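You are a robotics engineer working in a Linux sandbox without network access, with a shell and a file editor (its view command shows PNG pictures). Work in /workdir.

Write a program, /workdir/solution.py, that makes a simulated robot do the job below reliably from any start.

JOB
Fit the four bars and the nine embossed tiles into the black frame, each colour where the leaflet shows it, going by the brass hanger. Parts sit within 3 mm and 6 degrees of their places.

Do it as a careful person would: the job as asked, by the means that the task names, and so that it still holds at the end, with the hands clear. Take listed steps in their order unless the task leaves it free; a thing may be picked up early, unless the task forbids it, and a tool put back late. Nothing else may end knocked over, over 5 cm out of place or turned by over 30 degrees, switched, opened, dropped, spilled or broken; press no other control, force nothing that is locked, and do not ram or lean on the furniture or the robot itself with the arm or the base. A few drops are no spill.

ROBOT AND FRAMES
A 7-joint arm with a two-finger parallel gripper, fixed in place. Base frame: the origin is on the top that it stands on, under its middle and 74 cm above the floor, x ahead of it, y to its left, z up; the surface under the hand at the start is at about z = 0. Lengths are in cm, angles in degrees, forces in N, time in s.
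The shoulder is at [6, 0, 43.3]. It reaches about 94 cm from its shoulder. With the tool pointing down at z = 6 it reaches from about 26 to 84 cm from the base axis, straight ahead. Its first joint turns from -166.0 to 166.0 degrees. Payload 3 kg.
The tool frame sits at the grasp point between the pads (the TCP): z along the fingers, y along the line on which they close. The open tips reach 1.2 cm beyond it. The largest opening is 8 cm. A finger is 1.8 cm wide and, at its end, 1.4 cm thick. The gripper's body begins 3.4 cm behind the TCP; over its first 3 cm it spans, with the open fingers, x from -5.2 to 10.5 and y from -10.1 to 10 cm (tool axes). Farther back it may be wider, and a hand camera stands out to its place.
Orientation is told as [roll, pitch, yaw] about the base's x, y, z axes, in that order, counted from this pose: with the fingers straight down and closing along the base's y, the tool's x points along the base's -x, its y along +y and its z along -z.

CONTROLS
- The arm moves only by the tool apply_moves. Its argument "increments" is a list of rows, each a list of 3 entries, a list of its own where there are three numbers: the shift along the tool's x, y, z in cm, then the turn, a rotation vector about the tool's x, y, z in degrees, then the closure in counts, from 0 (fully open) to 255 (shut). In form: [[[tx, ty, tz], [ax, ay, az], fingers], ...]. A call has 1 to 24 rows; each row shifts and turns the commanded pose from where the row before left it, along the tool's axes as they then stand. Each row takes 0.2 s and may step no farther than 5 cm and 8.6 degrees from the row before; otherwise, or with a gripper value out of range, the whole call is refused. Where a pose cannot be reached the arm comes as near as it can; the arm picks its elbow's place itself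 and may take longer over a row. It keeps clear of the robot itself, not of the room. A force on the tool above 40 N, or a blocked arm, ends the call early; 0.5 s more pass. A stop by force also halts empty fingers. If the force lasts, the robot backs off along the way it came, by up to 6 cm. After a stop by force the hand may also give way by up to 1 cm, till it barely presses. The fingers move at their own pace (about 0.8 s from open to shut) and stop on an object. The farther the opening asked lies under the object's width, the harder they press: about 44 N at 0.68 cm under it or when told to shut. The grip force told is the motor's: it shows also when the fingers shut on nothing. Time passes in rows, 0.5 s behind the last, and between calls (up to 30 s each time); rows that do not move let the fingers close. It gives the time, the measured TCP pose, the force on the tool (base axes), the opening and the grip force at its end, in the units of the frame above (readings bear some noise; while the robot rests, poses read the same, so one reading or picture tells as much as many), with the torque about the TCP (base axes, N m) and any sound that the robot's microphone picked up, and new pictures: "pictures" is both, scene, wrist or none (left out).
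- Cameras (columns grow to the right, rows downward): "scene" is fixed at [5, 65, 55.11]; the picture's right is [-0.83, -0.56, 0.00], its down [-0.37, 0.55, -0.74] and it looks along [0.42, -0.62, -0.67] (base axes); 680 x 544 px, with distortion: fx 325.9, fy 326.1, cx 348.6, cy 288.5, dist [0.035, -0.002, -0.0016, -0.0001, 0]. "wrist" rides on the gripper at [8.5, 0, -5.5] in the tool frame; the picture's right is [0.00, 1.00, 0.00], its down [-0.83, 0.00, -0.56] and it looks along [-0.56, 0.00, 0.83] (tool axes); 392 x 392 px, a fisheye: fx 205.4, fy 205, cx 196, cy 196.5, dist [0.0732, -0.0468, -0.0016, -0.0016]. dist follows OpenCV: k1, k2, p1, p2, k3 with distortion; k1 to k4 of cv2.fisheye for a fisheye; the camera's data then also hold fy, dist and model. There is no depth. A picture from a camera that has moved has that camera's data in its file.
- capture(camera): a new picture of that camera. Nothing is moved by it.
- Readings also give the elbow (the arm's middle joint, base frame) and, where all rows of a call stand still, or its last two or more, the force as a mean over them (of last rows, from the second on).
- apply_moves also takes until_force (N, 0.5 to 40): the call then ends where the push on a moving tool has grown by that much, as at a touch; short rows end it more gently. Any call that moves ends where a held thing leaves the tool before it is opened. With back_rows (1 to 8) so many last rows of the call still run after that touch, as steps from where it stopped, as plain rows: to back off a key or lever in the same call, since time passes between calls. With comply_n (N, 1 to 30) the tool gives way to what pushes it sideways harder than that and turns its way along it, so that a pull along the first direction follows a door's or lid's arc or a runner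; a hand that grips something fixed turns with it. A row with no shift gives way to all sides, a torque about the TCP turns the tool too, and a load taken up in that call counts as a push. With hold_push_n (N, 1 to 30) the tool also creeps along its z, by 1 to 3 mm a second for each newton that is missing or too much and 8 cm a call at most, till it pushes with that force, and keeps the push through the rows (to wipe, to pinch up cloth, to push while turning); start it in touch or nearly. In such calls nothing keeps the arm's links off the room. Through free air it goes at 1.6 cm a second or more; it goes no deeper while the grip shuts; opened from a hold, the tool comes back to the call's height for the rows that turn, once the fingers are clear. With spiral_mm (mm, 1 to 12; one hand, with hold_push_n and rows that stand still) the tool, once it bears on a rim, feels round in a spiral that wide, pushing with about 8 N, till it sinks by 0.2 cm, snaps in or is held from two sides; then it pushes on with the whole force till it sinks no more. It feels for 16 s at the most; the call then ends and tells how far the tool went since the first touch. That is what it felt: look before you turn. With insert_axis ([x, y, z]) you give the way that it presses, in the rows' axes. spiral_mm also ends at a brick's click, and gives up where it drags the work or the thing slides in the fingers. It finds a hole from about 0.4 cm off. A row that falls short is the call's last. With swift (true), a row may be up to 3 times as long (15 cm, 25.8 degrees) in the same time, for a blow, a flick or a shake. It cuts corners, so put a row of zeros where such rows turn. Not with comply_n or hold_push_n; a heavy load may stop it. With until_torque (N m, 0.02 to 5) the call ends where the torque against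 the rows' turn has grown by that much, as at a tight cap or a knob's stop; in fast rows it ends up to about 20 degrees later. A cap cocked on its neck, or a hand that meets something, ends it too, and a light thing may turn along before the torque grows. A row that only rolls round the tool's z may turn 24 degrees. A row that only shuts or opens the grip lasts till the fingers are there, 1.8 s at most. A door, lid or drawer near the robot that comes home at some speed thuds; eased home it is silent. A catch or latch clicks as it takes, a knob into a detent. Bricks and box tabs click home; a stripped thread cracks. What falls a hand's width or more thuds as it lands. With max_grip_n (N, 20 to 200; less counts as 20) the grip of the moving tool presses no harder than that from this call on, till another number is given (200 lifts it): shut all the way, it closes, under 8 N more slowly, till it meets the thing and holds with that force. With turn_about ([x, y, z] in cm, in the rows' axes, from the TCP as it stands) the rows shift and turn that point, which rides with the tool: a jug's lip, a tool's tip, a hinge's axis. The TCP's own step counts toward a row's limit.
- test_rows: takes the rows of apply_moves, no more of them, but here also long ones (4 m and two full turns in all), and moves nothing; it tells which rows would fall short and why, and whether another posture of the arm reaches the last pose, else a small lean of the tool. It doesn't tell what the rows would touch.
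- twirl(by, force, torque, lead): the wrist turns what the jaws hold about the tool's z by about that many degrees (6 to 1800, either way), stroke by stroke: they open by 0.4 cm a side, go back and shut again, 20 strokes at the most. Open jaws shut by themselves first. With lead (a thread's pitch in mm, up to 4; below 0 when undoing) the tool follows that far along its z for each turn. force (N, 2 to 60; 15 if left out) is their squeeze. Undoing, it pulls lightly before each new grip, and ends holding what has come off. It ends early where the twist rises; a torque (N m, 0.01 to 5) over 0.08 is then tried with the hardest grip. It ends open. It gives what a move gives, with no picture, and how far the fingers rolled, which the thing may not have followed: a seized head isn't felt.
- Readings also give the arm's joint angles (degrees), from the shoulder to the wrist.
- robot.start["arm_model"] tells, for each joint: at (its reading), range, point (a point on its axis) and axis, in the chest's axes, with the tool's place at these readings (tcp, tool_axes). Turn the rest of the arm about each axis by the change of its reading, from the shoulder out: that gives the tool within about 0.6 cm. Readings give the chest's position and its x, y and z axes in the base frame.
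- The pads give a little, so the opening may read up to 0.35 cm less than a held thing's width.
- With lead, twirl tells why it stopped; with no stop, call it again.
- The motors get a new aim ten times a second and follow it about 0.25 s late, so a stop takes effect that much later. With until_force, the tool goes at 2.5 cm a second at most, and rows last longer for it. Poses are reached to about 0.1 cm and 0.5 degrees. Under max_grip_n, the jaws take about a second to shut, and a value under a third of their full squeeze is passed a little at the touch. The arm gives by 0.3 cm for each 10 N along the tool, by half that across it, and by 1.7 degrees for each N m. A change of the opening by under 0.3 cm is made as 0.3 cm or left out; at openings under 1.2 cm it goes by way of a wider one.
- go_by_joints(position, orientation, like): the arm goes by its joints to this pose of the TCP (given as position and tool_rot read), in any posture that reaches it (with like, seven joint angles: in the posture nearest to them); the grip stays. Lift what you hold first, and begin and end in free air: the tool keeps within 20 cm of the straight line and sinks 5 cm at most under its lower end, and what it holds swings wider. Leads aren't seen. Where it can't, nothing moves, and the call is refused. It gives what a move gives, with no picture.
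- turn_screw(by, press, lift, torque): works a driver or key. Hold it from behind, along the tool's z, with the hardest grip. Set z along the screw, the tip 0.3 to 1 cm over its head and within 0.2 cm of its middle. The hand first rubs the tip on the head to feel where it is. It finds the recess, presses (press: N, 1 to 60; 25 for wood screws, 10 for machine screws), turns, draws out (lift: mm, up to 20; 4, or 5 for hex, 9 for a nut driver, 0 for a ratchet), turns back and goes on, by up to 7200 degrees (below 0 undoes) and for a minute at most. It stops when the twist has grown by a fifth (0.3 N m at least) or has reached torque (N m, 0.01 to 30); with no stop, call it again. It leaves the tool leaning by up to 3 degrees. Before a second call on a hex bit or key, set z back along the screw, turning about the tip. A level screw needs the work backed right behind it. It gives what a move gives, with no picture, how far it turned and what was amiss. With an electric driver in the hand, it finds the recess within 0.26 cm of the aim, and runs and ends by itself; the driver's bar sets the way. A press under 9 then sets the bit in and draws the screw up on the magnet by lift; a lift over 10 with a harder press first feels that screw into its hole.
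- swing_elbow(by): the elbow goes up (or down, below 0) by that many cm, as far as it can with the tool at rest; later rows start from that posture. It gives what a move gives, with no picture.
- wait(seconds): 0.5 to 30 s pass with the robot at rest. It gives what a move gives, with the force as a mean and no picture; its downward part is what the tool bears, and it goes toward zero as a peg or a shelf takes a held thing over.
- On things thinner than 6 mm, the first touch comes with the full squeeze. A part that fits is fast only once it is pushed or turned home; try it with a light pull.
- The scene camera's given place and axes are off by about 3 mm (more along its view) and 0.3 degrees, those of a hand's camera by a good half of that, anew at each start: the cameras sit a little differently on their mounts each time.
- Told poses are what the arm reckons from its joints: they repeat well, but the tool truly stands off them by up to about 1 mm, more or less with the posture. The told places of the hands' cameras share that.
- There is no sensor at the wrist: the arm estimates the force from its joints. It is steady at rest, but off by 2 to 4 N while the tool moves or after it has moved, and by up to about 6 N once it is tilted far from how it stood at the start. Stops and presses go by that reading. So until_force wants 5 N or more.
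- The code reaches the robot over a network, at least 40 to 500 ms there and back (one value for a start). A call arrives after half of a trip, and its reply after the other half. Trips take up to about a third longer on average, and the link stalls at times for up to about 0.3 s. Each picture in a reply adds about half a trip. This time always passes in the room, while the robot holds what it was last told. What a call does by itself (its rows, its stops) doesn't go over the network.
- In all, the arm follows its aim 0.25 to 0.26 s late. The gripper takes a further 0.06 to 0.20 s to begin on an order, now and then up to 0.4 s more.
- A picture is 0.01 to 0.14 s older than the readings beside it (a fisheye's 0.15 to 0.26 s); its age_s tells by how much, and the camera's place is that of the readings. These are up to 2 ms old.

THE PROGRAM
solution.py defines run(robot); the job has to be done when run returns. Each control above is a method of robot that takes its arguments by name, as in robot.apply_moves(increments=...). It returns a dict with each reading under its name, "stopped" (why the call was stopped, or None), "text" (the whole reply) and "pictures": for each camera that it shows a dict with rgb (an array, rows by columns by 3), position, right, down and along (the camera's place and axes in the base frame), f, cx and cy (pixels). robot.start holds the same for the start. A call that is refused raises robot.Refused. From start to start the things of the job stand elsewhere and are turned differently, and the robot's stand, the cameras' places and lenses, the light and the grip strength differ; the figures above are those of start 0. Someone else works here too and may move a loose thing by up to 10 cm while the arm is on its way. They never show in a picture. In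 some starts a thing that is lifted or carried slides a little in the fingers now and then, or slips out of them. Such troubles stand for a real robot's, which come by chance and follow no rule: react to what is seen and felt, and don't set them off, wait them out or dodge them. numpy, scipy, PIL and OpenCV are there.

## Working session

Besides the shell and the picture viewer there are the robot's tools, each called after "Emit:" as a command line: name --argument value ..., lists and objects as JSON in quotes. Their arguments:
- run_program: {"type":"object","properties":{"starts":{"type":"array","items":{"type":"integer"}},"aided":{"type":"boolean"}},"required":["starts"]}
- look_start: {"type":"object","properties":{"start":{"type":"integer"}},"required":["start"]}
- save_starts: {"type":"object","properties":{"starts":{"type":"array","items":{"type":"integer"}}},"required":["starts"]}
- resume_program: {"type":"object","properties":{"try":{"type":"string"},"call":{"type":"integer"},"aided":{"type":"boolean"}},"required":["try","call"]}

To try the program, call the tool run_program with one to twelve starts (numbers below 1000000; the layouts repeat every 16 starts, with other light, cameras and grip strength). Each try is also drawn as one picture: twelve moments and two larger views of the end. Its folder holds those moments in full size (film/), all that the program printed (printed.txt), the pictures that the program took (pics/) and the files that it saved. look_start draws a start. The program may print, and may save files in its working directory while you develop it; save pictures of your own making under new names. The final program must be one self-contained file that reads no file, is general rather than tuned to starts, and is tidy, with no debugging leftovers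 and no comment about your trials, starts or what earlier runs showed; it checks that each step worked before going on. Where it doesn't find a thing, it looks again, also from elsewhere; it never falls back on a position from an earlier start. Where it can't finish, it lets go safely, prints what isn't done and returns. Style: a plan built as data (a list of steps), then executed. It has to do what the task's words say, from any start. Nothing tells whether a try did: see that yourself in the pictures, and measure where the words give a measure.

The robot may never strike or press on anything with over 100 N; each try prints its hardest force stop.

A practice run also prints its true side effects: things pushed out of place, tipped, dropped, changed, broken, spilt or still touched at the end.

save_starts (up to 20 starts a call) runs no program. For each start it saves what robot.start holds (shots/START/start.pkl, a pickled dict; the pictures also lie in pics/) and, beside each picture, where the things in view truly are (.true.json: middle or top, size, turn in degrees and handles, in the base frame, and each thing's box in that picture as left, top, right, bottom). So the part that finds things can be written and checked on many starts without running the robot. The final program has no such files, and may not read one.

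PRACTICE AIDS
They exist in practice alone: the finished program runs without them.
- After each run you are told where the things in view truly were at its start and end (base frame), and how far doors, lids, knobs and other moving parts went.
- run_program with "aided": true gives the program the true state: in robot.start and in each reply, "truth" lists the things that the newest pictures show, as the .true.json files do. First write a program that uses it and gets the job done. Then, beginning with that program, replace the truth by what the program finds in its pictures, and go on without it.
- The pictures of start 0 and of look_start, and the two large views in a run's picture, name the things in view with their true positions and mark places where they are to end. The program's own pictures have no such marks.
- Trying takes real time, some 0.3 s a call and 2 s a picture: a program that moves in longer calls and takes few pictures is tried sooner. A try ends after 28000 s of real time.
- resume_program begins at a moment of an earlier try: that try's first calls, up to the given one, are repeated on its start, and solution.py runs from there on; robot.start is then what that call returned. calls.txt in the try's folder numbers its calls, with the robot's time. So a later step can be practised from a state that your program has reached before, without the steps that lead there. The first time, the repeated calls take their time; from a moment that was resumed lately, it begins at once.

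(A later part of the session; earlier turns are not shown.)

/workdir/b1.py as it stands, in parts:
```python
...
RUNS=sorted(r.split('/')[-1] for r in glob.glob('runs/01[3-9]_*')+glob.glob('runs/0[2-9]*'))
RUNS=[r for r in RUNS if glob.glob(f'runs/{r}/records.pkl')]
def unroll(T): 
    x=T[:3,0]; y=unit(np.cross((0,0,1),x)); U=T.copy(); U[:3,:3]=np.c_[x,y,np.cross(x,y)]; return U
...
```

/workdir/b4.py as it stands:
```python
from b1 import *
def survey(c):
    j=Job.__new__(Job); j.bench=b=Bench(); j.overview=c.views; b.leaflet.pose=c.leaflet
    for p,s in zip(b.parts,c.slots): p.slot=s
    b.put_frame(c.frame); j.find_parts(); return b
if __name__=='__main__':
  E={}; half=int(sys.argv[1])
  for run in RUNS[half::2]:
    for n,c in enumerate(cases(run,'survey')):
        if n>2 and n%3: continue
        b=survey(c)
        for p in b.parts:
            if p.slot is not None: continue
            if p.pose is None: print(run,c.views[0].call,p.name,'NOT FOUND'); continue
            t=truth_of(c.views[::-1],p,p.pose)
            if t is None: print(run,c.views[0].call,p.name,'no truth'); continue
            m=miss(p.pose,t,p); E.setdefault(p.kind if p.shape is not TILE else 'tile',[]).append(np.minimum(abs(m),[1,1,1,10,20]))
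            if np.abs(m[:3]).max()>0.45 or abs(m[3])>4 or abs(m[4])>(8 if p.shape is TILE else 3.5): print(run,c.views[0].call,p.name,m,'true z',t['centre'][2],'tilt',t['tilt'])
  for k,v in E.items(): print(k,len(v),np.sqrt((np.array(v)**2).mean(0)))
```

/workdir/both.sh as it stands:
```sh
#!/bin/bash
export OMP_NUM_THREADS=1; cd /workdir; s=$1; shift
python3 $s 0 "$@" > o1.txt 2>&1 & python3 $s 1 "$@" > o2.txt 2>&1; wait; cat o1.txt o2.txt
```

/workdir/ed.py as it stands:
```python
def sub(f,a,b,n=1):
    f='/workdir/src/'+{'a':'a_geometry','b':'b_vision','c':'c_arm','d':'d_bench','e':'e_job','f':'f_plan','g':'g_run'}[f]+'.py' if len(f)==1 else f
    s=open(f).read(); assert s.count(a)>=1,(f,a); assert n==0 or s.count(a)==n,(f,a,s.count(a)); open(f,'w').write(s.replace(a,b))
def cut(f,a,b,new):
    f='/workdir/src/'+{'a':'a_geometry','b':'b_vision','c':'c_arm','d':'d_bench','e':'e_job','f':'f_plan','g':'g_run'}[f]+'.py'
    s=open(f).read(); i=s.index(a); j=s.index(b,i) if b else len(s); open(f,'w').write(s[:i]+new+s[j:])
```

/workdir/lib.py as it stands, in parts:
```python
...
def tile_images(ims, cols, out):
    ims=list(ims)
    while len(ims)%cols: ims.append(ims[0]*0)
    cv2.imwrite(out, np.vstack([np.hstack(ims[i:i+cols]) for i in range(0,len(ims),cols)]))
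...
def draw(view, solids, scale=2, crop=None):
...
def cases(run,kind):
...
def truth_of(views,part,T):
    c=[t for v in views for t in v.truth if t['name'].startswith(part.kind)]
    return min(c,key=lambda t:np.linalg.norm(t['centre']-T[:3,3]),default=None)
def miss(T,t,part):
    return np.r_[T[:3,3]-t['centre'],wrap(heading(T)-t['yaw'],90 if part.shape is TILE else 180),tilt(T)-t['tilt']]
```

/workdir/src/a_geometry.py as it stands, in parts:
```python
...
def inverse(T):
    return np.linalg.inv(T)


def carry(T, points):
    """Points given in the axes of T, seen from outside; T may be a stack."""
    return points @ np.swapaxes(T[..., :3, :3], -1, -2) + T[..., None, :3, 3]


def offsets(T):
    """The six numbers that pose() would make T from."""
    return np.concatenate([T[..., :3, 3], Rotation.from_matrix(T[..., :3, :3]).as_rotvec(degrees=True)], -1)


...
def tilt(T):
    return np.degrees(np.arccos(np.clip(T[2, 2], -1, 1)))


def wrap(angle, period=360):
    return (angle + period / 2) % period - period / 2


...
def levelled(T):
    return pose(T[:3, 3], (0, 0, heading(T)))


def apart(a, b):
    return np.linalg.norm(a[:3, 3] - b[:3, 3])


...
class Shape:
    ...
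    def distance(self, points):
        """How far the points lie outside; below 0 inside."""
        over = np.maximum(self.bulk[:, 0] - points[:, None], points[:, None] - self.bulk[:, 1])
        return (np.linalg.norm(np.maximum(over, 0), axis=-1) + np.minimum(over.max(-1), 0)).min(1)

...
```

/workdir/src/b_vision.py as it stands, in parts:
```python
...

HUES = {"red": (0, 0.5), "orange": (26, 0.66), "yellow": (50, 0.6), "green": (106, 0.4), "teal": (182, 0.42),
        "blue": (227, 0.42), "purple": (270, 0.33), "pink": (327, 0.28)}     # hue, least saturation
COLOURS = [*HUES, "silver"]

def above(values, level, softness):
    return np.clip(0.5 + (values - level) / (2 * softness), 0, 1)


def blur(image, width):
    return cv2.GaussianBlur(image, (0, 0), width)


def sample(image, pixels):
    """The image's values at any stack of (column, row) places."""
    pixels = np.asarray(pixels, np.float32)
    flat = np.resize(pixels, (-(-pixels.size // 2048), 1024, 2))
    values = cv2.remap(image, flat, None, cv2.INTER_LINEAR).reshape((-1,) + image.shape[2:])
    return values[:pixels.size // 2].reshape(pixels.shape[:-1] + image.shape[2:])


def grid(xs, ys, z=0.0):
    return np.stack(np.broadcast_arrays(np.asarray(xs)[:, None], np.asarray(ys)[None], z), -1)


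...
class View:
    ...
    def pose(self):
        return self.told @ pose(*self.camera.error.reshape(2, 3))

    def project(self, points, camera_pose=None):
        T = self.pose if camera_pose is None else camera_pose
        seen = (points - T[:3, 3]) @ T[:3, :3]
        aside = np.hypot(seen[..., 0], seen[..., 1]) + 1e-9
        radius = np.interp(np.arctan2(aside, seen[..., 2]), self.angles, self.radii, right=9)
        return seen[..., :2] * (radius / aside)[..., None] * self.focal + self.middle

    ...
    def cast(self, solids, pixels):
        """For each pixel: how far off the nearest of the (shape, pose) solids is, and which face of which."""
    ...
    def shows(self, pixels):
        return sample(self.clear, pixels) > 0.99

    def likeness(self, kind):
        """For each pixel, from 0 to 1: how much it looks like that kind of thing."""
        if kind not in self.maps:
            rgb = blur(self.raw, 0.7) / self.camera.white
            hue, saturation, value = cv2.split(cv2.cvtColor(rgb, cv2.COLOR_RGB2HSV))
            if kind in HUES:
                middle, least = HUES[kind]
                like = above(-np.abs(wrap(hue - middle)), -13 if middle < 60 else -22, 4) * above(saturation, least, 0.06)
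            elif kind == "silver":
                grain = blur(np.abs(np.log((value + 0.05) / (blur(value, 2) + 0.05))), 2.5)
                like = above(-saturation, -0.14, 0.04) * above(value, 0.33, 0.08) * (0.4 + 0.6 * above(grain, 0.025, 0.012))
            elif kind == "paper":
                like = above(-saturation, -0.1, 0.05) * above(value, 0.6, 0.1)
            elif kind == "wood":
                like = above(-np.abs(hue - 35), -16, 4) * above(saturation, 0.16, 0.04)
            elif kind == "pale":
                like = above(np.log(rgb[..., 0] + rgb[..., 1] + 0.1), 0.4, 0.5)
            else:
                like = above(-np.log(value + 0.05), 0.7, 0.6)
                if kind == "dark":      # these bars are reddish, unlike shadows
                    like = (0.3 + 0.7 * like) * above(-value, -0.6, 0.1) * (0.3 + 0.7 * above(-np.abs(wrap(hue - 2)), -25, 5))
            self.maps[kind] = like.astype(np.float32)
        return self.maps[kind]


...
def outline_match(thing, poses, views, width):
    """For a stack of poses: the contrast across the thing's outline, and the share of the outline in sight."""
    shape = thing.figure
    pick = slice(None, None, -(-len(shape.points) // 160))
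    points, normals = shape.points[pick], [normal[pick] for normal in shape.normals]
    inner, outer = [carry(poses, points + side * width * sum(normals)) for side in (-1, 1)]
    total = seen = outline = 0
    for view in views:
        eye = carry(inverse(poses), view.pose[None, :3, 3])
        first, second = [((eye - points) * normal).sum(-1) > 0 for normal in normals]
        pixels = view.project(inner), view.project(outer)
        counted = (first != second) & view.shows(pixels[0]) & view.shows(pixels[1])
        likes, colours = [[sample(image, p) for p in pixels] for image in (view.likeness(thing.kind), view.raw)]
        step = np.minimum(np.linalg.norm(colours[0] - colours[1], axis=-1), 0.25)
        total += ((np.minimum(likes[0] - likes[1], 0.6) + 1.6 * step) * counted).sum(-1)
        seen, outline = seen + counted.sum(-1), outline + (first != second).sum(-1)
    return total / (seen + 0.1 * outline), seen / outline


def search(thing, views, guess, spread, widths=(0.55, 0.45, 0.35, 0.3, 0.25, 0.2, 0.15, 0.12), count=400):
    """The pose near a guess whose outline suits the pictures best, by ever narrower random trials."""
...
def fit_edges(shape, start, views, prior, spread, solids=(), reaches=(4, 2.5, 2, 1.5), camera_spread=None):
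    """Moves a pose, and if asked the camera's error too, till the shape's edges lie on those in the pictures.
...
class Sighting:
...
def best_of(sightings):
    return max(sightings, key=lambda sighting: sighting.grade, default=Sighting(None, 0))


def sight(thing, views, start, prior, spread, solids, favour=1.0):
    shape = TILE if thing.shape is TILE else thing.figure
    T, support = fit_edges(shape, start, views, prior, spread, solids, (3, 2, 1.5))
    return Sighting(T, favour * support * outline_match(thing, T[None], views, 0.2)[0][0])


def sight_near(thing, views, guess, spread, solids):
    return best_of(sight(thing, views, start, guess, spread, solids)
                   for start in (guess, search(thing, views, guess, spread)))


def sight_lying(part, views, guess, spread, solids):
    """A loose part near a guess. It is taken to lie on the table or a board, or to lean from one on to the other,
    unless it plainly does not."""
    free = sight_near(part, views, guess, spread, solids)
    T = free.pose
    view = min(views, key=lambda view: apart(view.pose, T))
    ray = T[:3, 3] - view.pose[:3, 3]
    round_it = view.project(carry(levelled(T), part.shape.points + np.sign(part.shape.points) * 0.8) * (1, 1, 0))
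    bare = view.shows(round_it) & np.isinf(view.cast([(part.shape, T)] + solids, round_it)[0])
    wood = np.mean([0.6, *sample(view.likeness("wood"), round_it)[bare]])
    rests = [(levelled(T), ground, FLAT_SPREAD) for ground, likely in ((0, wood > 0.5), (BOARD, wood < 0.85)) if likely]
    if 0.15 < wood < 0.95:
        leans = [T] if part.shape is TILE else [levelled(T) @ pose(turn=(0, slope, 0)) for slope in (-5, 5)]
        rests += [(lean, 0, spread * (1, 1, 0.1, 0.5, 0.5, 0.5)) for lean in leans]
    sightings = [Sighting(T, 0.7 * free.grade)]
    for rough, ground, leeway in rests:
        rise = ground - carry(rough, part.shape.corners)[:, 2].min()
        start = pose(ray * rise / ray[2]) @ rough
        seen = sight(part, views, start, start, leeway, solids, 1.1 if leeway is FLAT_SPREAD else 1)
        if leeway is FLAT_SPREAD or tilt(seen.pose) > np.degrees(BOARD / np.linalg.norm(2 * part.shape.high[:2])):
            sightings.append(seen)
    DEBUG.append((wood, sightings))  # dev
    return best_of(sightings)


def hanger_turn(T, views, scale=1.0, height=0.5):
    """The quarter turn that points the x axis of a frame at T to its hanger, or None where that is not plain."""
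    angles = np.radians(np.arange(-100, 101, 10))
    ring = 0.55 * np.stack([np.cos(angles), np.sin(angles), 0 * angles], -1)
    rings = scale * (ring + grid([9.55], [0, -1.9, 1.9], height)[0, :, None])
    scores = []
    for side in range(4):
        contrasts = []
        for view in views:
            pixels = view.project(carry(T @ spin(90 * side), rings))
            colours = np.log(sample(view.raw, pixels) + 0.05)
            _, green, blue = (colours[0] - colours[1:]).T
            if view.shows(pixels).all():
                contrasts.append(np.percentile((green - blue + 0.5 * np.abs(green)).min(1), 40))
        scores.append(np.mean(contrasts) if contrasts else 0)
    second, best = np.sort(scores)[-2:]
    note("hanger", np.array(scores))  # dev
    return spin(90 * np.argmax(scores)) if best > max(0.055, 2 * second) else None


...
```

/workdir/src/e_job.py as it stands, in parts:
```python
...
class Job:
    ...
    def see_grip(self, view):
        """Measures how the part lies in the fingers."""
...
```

View /workdir/m.png

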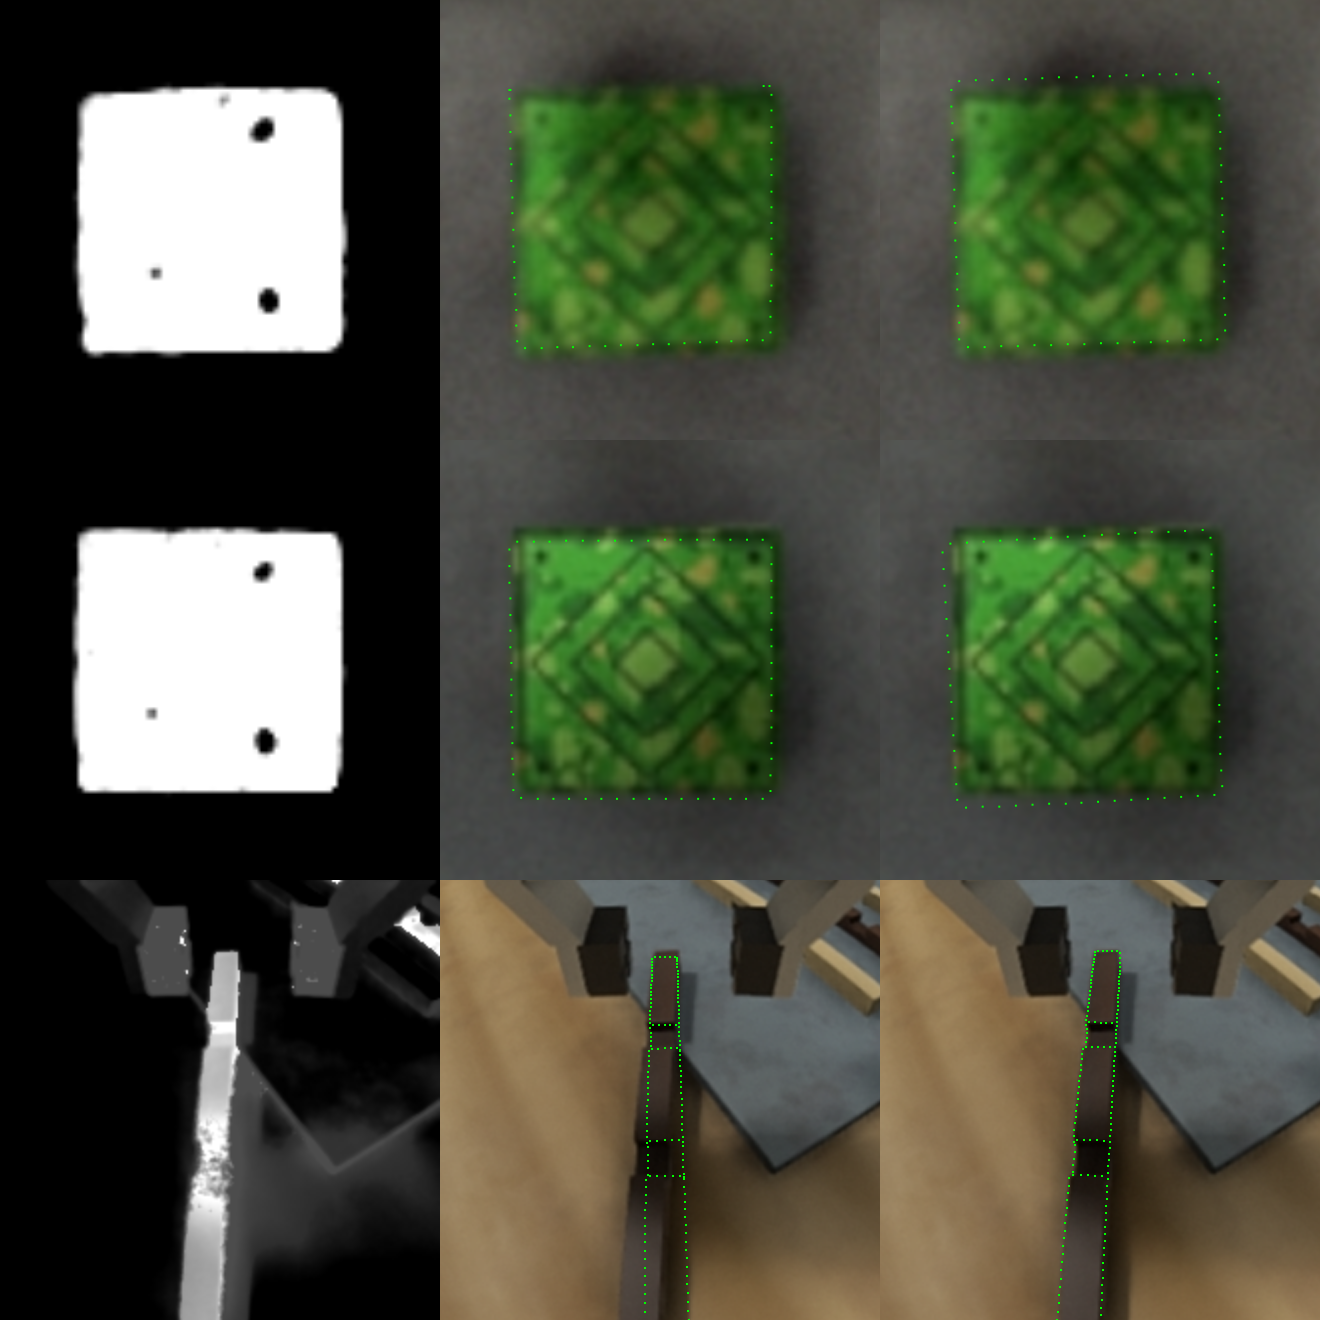

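```bash
cd /workdir && cat > b5.py <<'EOF'
from b1 import *
for c in cases('014_start8','close'):
    if c.view.call in (21,62):
        g=unroll(c.guess); sp=np.array(LOOSE_SPREAD[c.part.shape])*(.6,.6,.6,.8,.8,.6)
        t=truth_of([c.view],c.part,g); print('guess',miss(g,t,c.part))
        for k in range(1,9):
            W=(0.55, 0.45, 0.35, 0.3, 0.25, 0.2, 0.15, 0.12)[:k]
            T=search(c.part,[c.view],g,sp,W); print(k,miss(T,t,c.part),[outline_match(c.part,T[None],[c.view],w)[0].round(2) for w in (W[-1],.2)])
        s=sight(c.part,[c.view],T,g,sp,c.solids); print(miss(s.pose,t,c.part),s.grade)
EOF
python3 b5.py
```

```text
guess [ 0.71 -0.82  0.3   1.63 -7.  ]
1 [ 0.33 -0.59  0.3   2.26 -6.67] [array([0.51]), array([0.18])]
2 [ 0.24 -0.39  0.24  1.08 -5.32] [array([0.64]), array([0.22])]
3 [ 0.18 -0.35  0.27  1.23 -5.36] [array([0.57]), array([0.28])]
4 [ 0.12 -0.39  0.28  1.35 -5.64] [array([0.54]), array([0.34])]
5 [ 0.11 -0.34  0.27  1.51 -5.61] [array([0.5]), array([0.41])]
6 [ 0.12 -0.34  0.31  1.93 -5.85] [array([0.45]), array([0.45])]
7 [ 0.1  -0.36  0.38  2.24 -5.75] [array([0.4]), array([0.47])]
8 [ 0.1  -0.36  0.4   2.52 -5.98] [array([0.37]), array([0.47])]
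[ 0.09 -0.45  0.38  3.28 -4.89] 0.15058715846292609
guess [ 0.72 -0.81  0.3   1.71 -7.  ]
1 [ 0.35 -0.57  0.33  2.4  -6.56] [array([0.47]), array([0.18])]
2 [ 0.19 -0.48  0.33  0.97 -6.29] [array([0.64]), array([0.19])]
3 [ 0.11 -0.43  0.31  1.23 -4.63] [array([0.57]), array([0.21])]
4 [ 0.11 -0.33  0.33  1.13 -4.23] [array([0.54]), array([0.3])]
5 [ 0.09 -0.29  0.27  1.32 -4.06] [array([0.48]), array([0.37])]
6 [ 0.12 -0.27  0.27  2.07 -4.4 ] [array([0.43]), array([0.43])]
7 [ 0.12 -0.3   0.33  2.77 -4.73] [array([0.38]), array([0.44])]
8 [ 0.13 -0.28  0.33  3.01 -4.87] [array([0.35]), array([0.45])]
[ 0.04 -0.43  0.47  3.64 -4.93] 0.13407081845658936
```

```bash
cd /workdir && python3 - <<'EOF'
from ed import *
cut('b','def sight_lying','def hanger_turn','''def sight_lying(part, views, guess, spread, solids):
    """A loose part near a guess. It is taken to lie on the table or a board, or to lean from one on to the other,
    unless it touches something else."""
    free = sight_near(part, views, guess, spread, solids)
    T, shape = free.pose, part.shape
    ray = T[:3, 3] - min(views, key=lambda view: apart(view.pose, T)).pose[:3, 3]
    propped = any(other.distance(carry(inverse(at) @ T, shape.points)).min() < 0.25 for other, at in solids)
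    wood = wood_share(part, T, views, solids)
    rests = [(levelled(T), 0, FLAT_SPREAD, np.interp(wood, (0.5, 0.92), (0.4, 1.1))),
             (levelled(T), BOARD, FLAT_SPREAD, np.interp(wood, (0.75, 0.95), (1.1, 0.5)))]
    if 0.15 < wood < 0.95:
        leans = [T] if shape is TILE else [levelled(T) @ pose(turn=(0, slope, 0)) for slope in (-3.7, 3.7)]
        rests += [(lean, 0, spread * (1, 1, 0.1, 0.5, 0.2, 1), 1) for lean in leans if tilt(lean) > 8 or shape is not TILE]
    sightings = [Sighting(T, free.grade * (1.1 if propped else 0.4))]
    for rough, ground, leeway, favour in rests:
        start = pose(ray * (ground - carry(rough, shape.corners)[:, 2].min()) / ray[2]) @ rough
        if favour > 0.5:
            found = start if shape is TILE else search(part, views, start, np.multiply(leeway, 0.6), (0.4, 0.25, 0.15), 200)
            sightings.append(sight(part, views, found, start, leeway, solids, favour))
    DEBUG.append((wood, sightings))  # dev
    return best_of(sightings)


def wood_share(part, T, views, solids):
    """How much of the ground round a part is the bare table."""
    view = min(views, key=lambda view: apart(view.pose, T))
    pixels = view.project(carry(levelled(T), part.shape.points + np.sign(part.shape.points) * 0.8) * (1, 1, 0))
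    bare = view.shows(pixels) & np.isinf(view.cast([(part.shape, T)] + solids, pixels)[0])
    return np.mean([0.6, *sample(view.likeness("wood"), pixels)[bare]])


''')
EOF
time ./both.sh b1.py;  time ./both.sh b4.py
```

```text
014_start4 381 purple tile [-0.62  8.03 -0.    7.54  0.  ] grade 0.01 true z 1.9 tilt 0 wood 0.00 [(1.8, 4, 0.0), (1.9, 0, 0.01)]
dark 11 [0.1  0.08 0.01 0.34 0.57 0.67] least grade 0.57
pale 18 [0.08 0.06 0.   0.29 0.   0.85] least grade 0.74
tile 58 [0.1  0.08 0.02 0.8  0.45 0.72] least grade 0.42
013_start14 144 yellow tile [ 0.11  0.1  -0.02 -2.71  0.34] grade 0.61 true z 1.8 tilt 18 wood 0.68 [(1.8, 18, 0.24), (1.1, 0, 0.3), (1.9, 0, 0.49), (1.8, 18, 0.61)]
013_start5 40 dark bar [  2.78 -12.31   0.   -89.58   0.  ] grade 0.10 true z 1.4 tilt 0 wood 0.50 [(0.6, 1, 0.02), (1.4, 0, 0.1), (1.1, 4, 0.05), (1.1, 4, 0.04)]
013_start5 241 green tile [-0.05  0.27 -0.   -1.39  0.  ] grade 0.42 true z 1.9 tilt 0 wood 0.00 [(1.4, 7, 0.24), (1.9, 0, 0.42)]
014_start6 42 dark bar [  5.51  -6.14   0.8  -11.35   0.  ] grade 0.01 true z 0.6 tilt 0 wood 0.72 [(1.1, 3, 0.0), (0.6, 0, 0.0), (1.4, 0, 0.01), (1.1, 4, 0.0), (1.1, 4, 0.0)]
014_start6 341 green tile [-0.15  0.23 -0.    3.22  0.  ] grade 0.43 true z 1.9 tilt 0 wood 0.00 [(1.5, 2, 0.27), (1.9, 0, 0.43)]
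014_start6 452 teal tile [-0.25  0.13  0.    0.84  0.  ] grade 0.72 true z 1.9 tilt 0 wood 0.01 [(2.0, 1, 0.27), (1.9, 0, 0.72)]
014_start8 21 dark bar [-0.11 -0.04  0.3   0.47 -7.  ] grade 0.41 true z 1.1 tilt 7 wood 0.61 [(1.5, 2, 0.06), (0.6, 0, 0.21), (1.4, 0, 0.41), (1.1, 4, 0.39), (1.1, 4, 0.39)]
014_start8 515 orange tile [-0.04 -0.04  0.1  -2.52  1.71] grade 0.69 true z 1.8 tilt 18 wood 0.82 [(1.8, 20, 0.28), (1.1, 0, 0.24), (1.9, 0, 0.35), (1.9, 20, 0.69)]
dark 13 [0.09 0.07 0.08 0.34 2.49 0.65] least grade 0.40
pale 17 [0.07 0.08 0.02 0.35 0.2  0.84] least grade 0.69
tile 57 [0.1  0.1  0.03 0.91 0.39 0.7 ] least grade 0.37
014_start4 2 orange tile [-0.07 -0.12 -0.08  4.5  -2.94] true z 1.6 tilt 12
014_start4 2 pink tile [-0.59  0.08 -0.   -0.07  0.  ] true z 1.9 tilt 0
014_start4 67 pink tile [-0.6   0.14  0.   -0.91  0.  ] true z 1.9 tilt 0
014_start4 195 orange tile [ 0.02 -0.08 -0.15  6.03 -2.97] true z 1.6 tilt 12
014_start4 195 pink tile [-0.56  0.12 -0.   -0.74  0.  ] true z 1.9 tilt 0
014_start4 195 silver tile [-0.09  0.12  0.03  4.41 -1.  ] true z 1.7 tilt 18
dark 11 [0.08 0.08 0.01 0.32 0.41]
pale 20 [0.11 0.08 0.08 0.33 0.28]
tile 139 [0.13 0.08 0.02 1.16 0.69]
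014_start8 2 dark bar [-0.18  0.04  0.05  0.52 -3.75] true z 1.1 tilt 7
014_start8 52 dark bar [-0.18  0.03  0.04  0.43 -3.63] true z 1.1 tilt 7
dark 19 [0.12 0.06 0.02 0.37 1.81]
pale 24 [0.1  0.07 0.01 0.32 0.  ]
tile 139 [0.13 0.07 0.02 0.9  0.55]
real	0m33.906s
user	1m5.997s
sys	0m0.822s

real	6m23.254s
user	11m48.756s
sys	0m1.859s
```

```bash
cd /workdir && cat > b6.py <<'EOF'
from b1 import *
D={}
for run in RUNS:
    for c in cases(run,'grip'):
        if c.part.shape is not TILE: continue
        v=c.view; t=truth_of([v],c.part,c.guess)
        if t is None or t['tilt']>1 or np.linalg.norm(t['centre']-c.guess[:3,3])>.3: continue
        T=c.guess
        rgb=blur(v.raw,.7)/v.camera.white; hsv=cv2.cvtColor(rgb,cv2.COLOR_RGB2HSV)
        mid=HUES.get(c.part.kind,(0,0))[0]; hsv[...,0]=wrap(hsv[...,0]-mid)
        sx=np.sign(carry(inverse(T),v.pose[None,:3,3])[0,0])
        side=np.array([(2*sx,y,z) for y in np.arange(-1.6,1.7,.2) for z in np.arange(-.7,.7,.2)]); top=grid(np.arange(-1.6,1.7,.2),np.arange(-1.6,1.7,.2),1).reshape(-1,3)
        e=carry(inverse(T),v.pose[None,:3,3])[0]
        for n,P in (('side',side),('top',top)):
            if n=='side' and abs(e[0])<5: continue
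            px=v.project(carry(T,P)); px=px[v.shows(px)]
            if len(px)>20: D.setdefault((c.part.kind,n),[]).append(np.r_[np.median(sample(hsv,px),0),sample(v.likeness(c.part.kind),px).mean()])
for k in sorted(D): a=np.array(D[k]); print(k,len(a),'hue',a[:,0].min().round(),a[:,0].max().round(),'sat %.2f %.2f val %.2f %.2f like %.2f'%(a[:,1].min(),a[:,1].max(),a[:,2].min(),a[:,2].max(),a[:,3].min()))
EOF
python3 b6.py
cat > b7.py <<'EOF'
from b1 import *
import types
def grip(c):
    j=Job.__new__(Job); j.held=c.part; j.grip=inverse(c.view.tool)@c.guess; j.bench=types.SimpleNamespace(solids=lambda but:c.solids)
    out=[]; lib.note=lambda *a:out.append(a)
    try: j.see_grip(c.view)
    except Failed as e: return None,out
    return c.part.pose,out
if __name__=='__main__':
  E={}; half=int(sys.argv[1])
  for run in RUNS[half::2]:
    for c in cases(run,'grip'):
        T,out=grip(c); t=truth_of([c.view],c.part,c.guess)
        if T is None or t is None: print(run,c.view.call,c.part.name,'none',t and t['centre']-c.guess[:3,3],out[0][2]); continue
        m=miss(T,t,c.part); E.setdefault(c.part.kind if c.part.shape is not TILE else 'tile',[]).append(m)
        if np.abs(m[:3]).max()>0.2 or abs(m[3])>1.5 or abs(m[4])>3: print(run,c.view.call,c.part.name,m,'tilt',t['tilt'],'guess',miss(c.guess,t,c.part),out[0][2])
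  for k,v in E.items(): print(k,len(v),np.sqrt((np.array(v)**2).mean(0)))
EOF
./both.sh b7.py
```

```text
('blue', 'side') 12 hue -11.0 15.0 sat 0.60 0.79 val 0.15 0.38 like 0.96
('blue', 'top') 12 hue -0.0 3.0 sat 0.52 0.78 val 0.28 0.55 like 0.94
('green', 'side') 4 hue -12.0 -1.0 sat 0.85 0.92 val 0.22 0.41 like 0.99
('green', 'top') 9 hue -8.0 3.0 sat 0.28 0.77 val 0.25 0.54 like 0.28
('orange', 'side') 7 hue -4.0 -1.0 sat 0.97 1.00 val 0.39 0.56 like 1.00
('orange', 'top') 7 hue -2.0 1.0 sat 0.74 0.93 val 0.40 0.64 like 0.87
('pink', 'side') 7 hue 13.0 30.0 sat 0.60 0.66 val 0.36 0.80 like 0.00
('pink', 'top') 11 hue 6.0 16.0 sat 0.43 0.61 val 0.39 0.68 like 0.88
('purple', 'side') 15 hue 18.0 44.0 sat 0.61 0.83 val 0.14 0.29 like 0.00
('purple', 'top') 15 hue 4.0 12.0 sat 0.46 0.76 val 0.27 0.49 like 0.88
('red', 'side') 9 hue 1.0 2.0 sat 0.97 0.99 val 0.35 0.55 like 1.00
('red', 'top') 9 hue 2.0 3.0 sat 0.68 0.84 val 0.37 0.57 like 0.96
('silver', 'side') 10 hue -100.0 36.0 sat 0.14 0.38 val 0.33 0.57 like 0.00
('silver', 'top') 10 hue -146.0 32.0 sat 0.01 0.05 val 0.28 0.57 like 0.27
('teal', 'side') 7 hue -29.0 -6.0 sat 0.64 0.96 val 0.24 0.36 like 0.00
('teal', 'top') 8 hue -18.0 -2.0 sat 0.19 0.78 val 0.29 0.48 like 0.18
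('yellow', 'side') 13 hue -8.0 -6.0 sat 0.97 1.00 val 0.38 0.64 like 0.94
('yellow', 'top') 13 hue -4.0 -0.0 sat 0.68 0.91 val 0.36 0.61 like 0.56
013_start13 200 green tile [ 0.22  0.   -0.07 -0.56 -0.31] tilt 1 guess [ 0.1   0.01 -0.08 -0.3  -0.9 ] [0.79 0.72 0.72]
013_start2 219 pink tile [ 0.64  0.07 -0.76 -0.77 15.22] tilt 0 guess [ 0.09  0.02 -0.07 -0.69  0.35] [0.49 0.51 0.43]
013_start2 357 orange tile [ 0.2  -0.04 -0.05 -0.87  0.3 ] tilt 0 guess [ 0.07 -0.03 -0.14 -1.    0.14] [0.76 0.71 0.71]
014_start1 105 pale bar [ 0.24  0.02  0.02 -0.02  0.28] tilt 0 guess [ 0.2  -0.01 -0.01  0.1   0.2 ] [0.53 0.52 0.52]
014_start1 195 blue tile [ 0.1   0.2  -0.02  0.15 -0.53] tilt 1 guess [ 0.04  0.17  0.01 -0.03 -0.59] [0.77 0.7  0.69]
014_start1 308 purple tile [ 0.13  0.02  0.02 -0.62 -4.09] tilt 5 guess [ 0.1  -0.04  0.01 -0.53 -4.79] [0.37 0.34 0.34]
014_start4 107 pale bar [ 0.26 -0.05  0.06 -0.17  0.42] tilt 0 guess [0.23 0.01 0.05 0.   0.2 ] [0.51 0.5  0.47]
014_start4 490 teal tile [ 0.52  0.   -0.55  0.12  8.89] tilt 8 guess [-0.22 -0.11 -0.63 -0.4  -7.9 ] [0.04 0.37 0.5 ]
014_start4 504 teal tile [ 0.29 -0.07 -0.62 -0.17 -7.41] tilt 8 guess [ 0.33 -0.02 -0.75  0.2  -7.85] [0.68 0.64 0.62]
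dark 10 [0.08 0.05 0.05 0.43 0.4 ]
pale 11 [0.14 0.04 0.06 0.34 0.43]
tile 55 [0.16 0.06 0.16 0.51 2.74]
013_start14 200 green tile [0.23 0.   0.1  0.3  0.24] tilt 0 guess [0.1  0.   0.   0.35 0.28] [0.47 0.43 0.43]
013_start14 244 silver tile [-0.44 -0.09  0.21 -0.73 16.57] tilt 0 guess [ 0.07 -0.03 -0.09 -0.7   0.1 ] [0.4  0.35 0.48]
013_start5 410 orange tile [ 0.01  0.18 -0.07 -1.79 -2.29] tilt 3 guess [ 0.   -0.01 -0.17 -1.55 -2.69] [0.73 0.66 0.65]
014_start3 215 pink tile [ 0.36 -0.07 -0.5   0.43  9.7 ] tilt 0 guess [ 0.02 -0.03  0.03 -0.05  0.22] [0.46 0.48 0.49]
014_start3 229 pink tile [ 0.31 -0.05 -0.57  0.44 -9.79] tilt 10 guess [ 0.32 -0.   -0.57  0.39 -9.9 ] [0.55 0.5  0.5 ]
014_start3 302 teal tile [-0.24  0.09  0.06  0.36  0.71] tilt 0 guess [-0.3   0.   -0.05  0.17  0.48] [0.69 0.61 0.61]
014_start6 482 orange tile [-0.28  0.   -0.07 -0.21 -1.47] tilt 2 guess [-0.2  -0.07 -0.2  -0.3  -1.36] [0.63 0.57 0.63]
014_start8 391 purple tile [ 1.74 -0.06 -0.11  0.26 24.74] tilt 0 guess [-0.06 -0.07 -0.06  0.2   0.  ] [0.35 0.32 0.49]
014_start8 523 orange tile [-0.23  0.01  0.02  0.52 -1.94] tilt 3 guess [-0.14  0.01 -0.15  0.3  -2.59] [0.71 0.69 0.69]
dark 10 [0.06 0.07 0.04 0.39 0.61]
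pale 10 [0.06 0.05 0.05 0.27 0.32]
tile 57 [0.27 0.07 0.12 0.45 4.42]
```

```bash
cd /workdir && python3 - <<'EOF'
from ed import *
cut('b','HUES = {','COLOURS =','''HUES = {"red": (0, 13, 13, 0.5), "orange": (26, 13, 13, 0.66), "yellow": (50, 13, 15, 0.6), "green": (106, 22, 35, 0.4),
        "teal": (182, 22, 42, 0.42), "blue": (227, 22, 30, 0.42), "purple": (270, 22, 52, 0.33),
        "pink": (327, 22, 42, 0.28)}      # hue, its range on a tile's face and on its shaded sides, least saturation
''')
sub('b','''    def likeness(self, kind):
        """For each pixel, from 0 to 1: how much it looks like that kind of thing."""
        if kind not in self.maps:''','''    def likeness(self, kind, shaded=False):
        """For each pixel, from 0 to 1: how much it looks like that kind of thing."""
        if (kind, shaded) not in self.maps:''')
sub('b','''                middle, least = HUES[kind]
                like = above(-np.abs(wrap(hue - middle)), -13 if middle < 60 else -22, 4) * above(saturation, least, 0.06)''','''                middle, *ranges, least = HUES[kind]
                like = above(-np.abs(wrap(hue - middle)), -ranges[shaded], 4) * above(saturation, least, 0.06)''')
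sub('b','''            self.maps[kind] = like.astype(np.float32)
        return self.maps[kind]''','''            self.maps[kind, shaded] = like.astype(np.float32)
        return self.maps[kind, shaded]''')
sub('b','for image in (view.likeness(thing.kind), view.raw)]','for image in (view.likeness(thing.kind, True), view.raw)]')
EOF
./both.sh b7.py; cat > b8.py <<'EOF'
from b7 import *
ims=[]
for a in sys.argv[1:]:
    r,cs=a.split(':'); cs=list(map(int,cs.split(',')))
    for c in cases(r,'grip'):
        if c.view.call in cs:
            T,out=grip(c); v=c.view; crop=(126,185,140,140)
            for P in (c.guess,T): print(r,v.call,offsets(inverse(c.guess)@P),outline_match(c.part,P[None],[v],.2)[0],fit_edges(c.part.shape,P,[v],P,np.array(FLAT_SPREAD)*.001,c.solids,(1.5,))[1])
            ims+=[cv2.resize(u8(v.likeness(c.part.kind,True))[185:325,126:266][::-1,::-1].copy(),(420,420)),draw(v,[(c.part.shape,c.guess)],3,crop),draw(v,[(c.part.shape,T)],3,crop)]
tile_images(ims,3,'m.png')
EOF
python3 b8.py 013_start14:244 014_start8:391 014_start3:215
```

```text
013_start13 200 green tile [ 0.22  0.   -0.07 -0.56 -0.31] tilt 1 guess [ 0.1   0.01 -0.08 -0.3  -0.9 ] [0.79 0.72 0.72]
013_start2 357 orange tile [ 0.2  -0.04 -0.05 -0.87  0.3 ] tilt 0 guess [ 0.07 -0.03 -0.14 -1.    0.14] [0.76 0.71 0.71]
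014_start1 105 pale bar [ 0.24  0.02  0.02 -0.02  0.28] tilt 0 guess [ 0.2  -0.01 -0.01  0.1   0.2 ] [0.53 0.52 0.52]
014_start1 195 blue tile [ 0.1   0.2  -0.02  0.15 -0.53] tilt 1 guess [ 0.04  0.17  0.01 -0.03 -0.59] [0.77 0.7  0.7 ]
014_start1 308 purple tile [ 0.13  0.02  0.02 -0.62 -4.09] tilt 5 guess [ 0.1  -0.04  0.01 -0.53 -4.79] [0.57 0.52 0.52]
014_start4 107 pale bar [ 0.26 -0.05  0.06 -0.17  0.42] tilt 0 guess [0.23 0.01 0.05 0.   0.2 ] [0.51 0.5  0.47]
014_start4 490 teal tile [ 0.19 -0.02 -0.13  0.01 -3.49] tilt 8 guess [-0.22 -0.11 -0.63 -0.4  -7.9 ] [0.04 0.38 0.37]
014_start4 504 teal tile [ 0.29 -0.07 -0.62 -0.17 -7.41] tilt 8 guess [ 0.33 -0.02 -0.75  0.2  -7.85] [0.68 0.64 0.64]
014_start7 383 green tile [ 0.07 -0.09 -0.03  0.24  3.65] tilt 0 guess [ 0.04 -0.09  0.17  0.18  0.16] [0.64 0.69 0.68]
dark 10 [0.08 0.05 0.05 0.43 0.4 ]
pale 11 [0.14 0.04 0.06 0.34 0.43]
tile 55 [0.12 0.06 0.1  0.5  1.53]
013_start14 200 green tile [ 0.08  0.01 -0.14  0.43  6.68] tilt 0 guess [0.1  0.   0.   0.35 0.28] [0.47 0.43 0.59]
013_start14 244 silver tile [-0.44 -0.09  0.21 -0.73 16.57] tilt 0 guess [ 0.07 -0.03 -0.09 -0.7   0.1 ] [0.4  0.35 0.48]
013_start5 410 orange tile [ 0.01  0.18 -0.07 -1.79 -2.29] tilt 3 guess [ 0.   -0.01 -0.17 -1.55 -2.69] [0.73 0.66 0.65]
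014_start3 302 teal tile [-0.24  0.09  0.06  0.36  0.71] tilt 0 guess [-0.3   0.   -0.05  0.17  0.48] [0.69 0.61 0.61]
014_start6 482 orange tile [-0.28  0.   -0.07 -0.21 -1.47] tilt 2 guess [-0.2  -0.07 -0.2  -0.3  -1.36] [0.63 0.57 0.63]
014_start8 523 orange tile [-0.23  0.01  0.02  0.52 -1.94] tilt 3 guess [-0.14  0.01 -0.15  0.3  -2.59] [0.71 0.69 0.69]
dark 10 [0.06 0.07 0.04 0.39 0.61]
pale 10 [0.06 0.05 0.05 0.27 0.32]
tile 57 [0.12 0.07 0.07 0.45 2.51]
013_start14 244 [-0.  0.  0. -0.  0.  0.] [0.49] 0.2537313432835821
013_start14 244 [ 0.51 -0.    0.3   0.17 16.47 -0.05] [0.66] 0.7142857142857143
014_start8 391 [0. 0. 0. 0. 0. 0.] [0.7] 0.22448979591836735
014_start8 391 [ 0.06 -0.    0.02  0.11 -0.17 -0.06] [0.7] 0.851063829787234
014_start3 215 [-0.  0.  0.  0. -0.  0.] [0.83] 0.43243243243243246
014_start3 215 [-0.05  0.04  0.06 -0.24 -0.54 -0.11] [0.84] 0.7123287671232876
```

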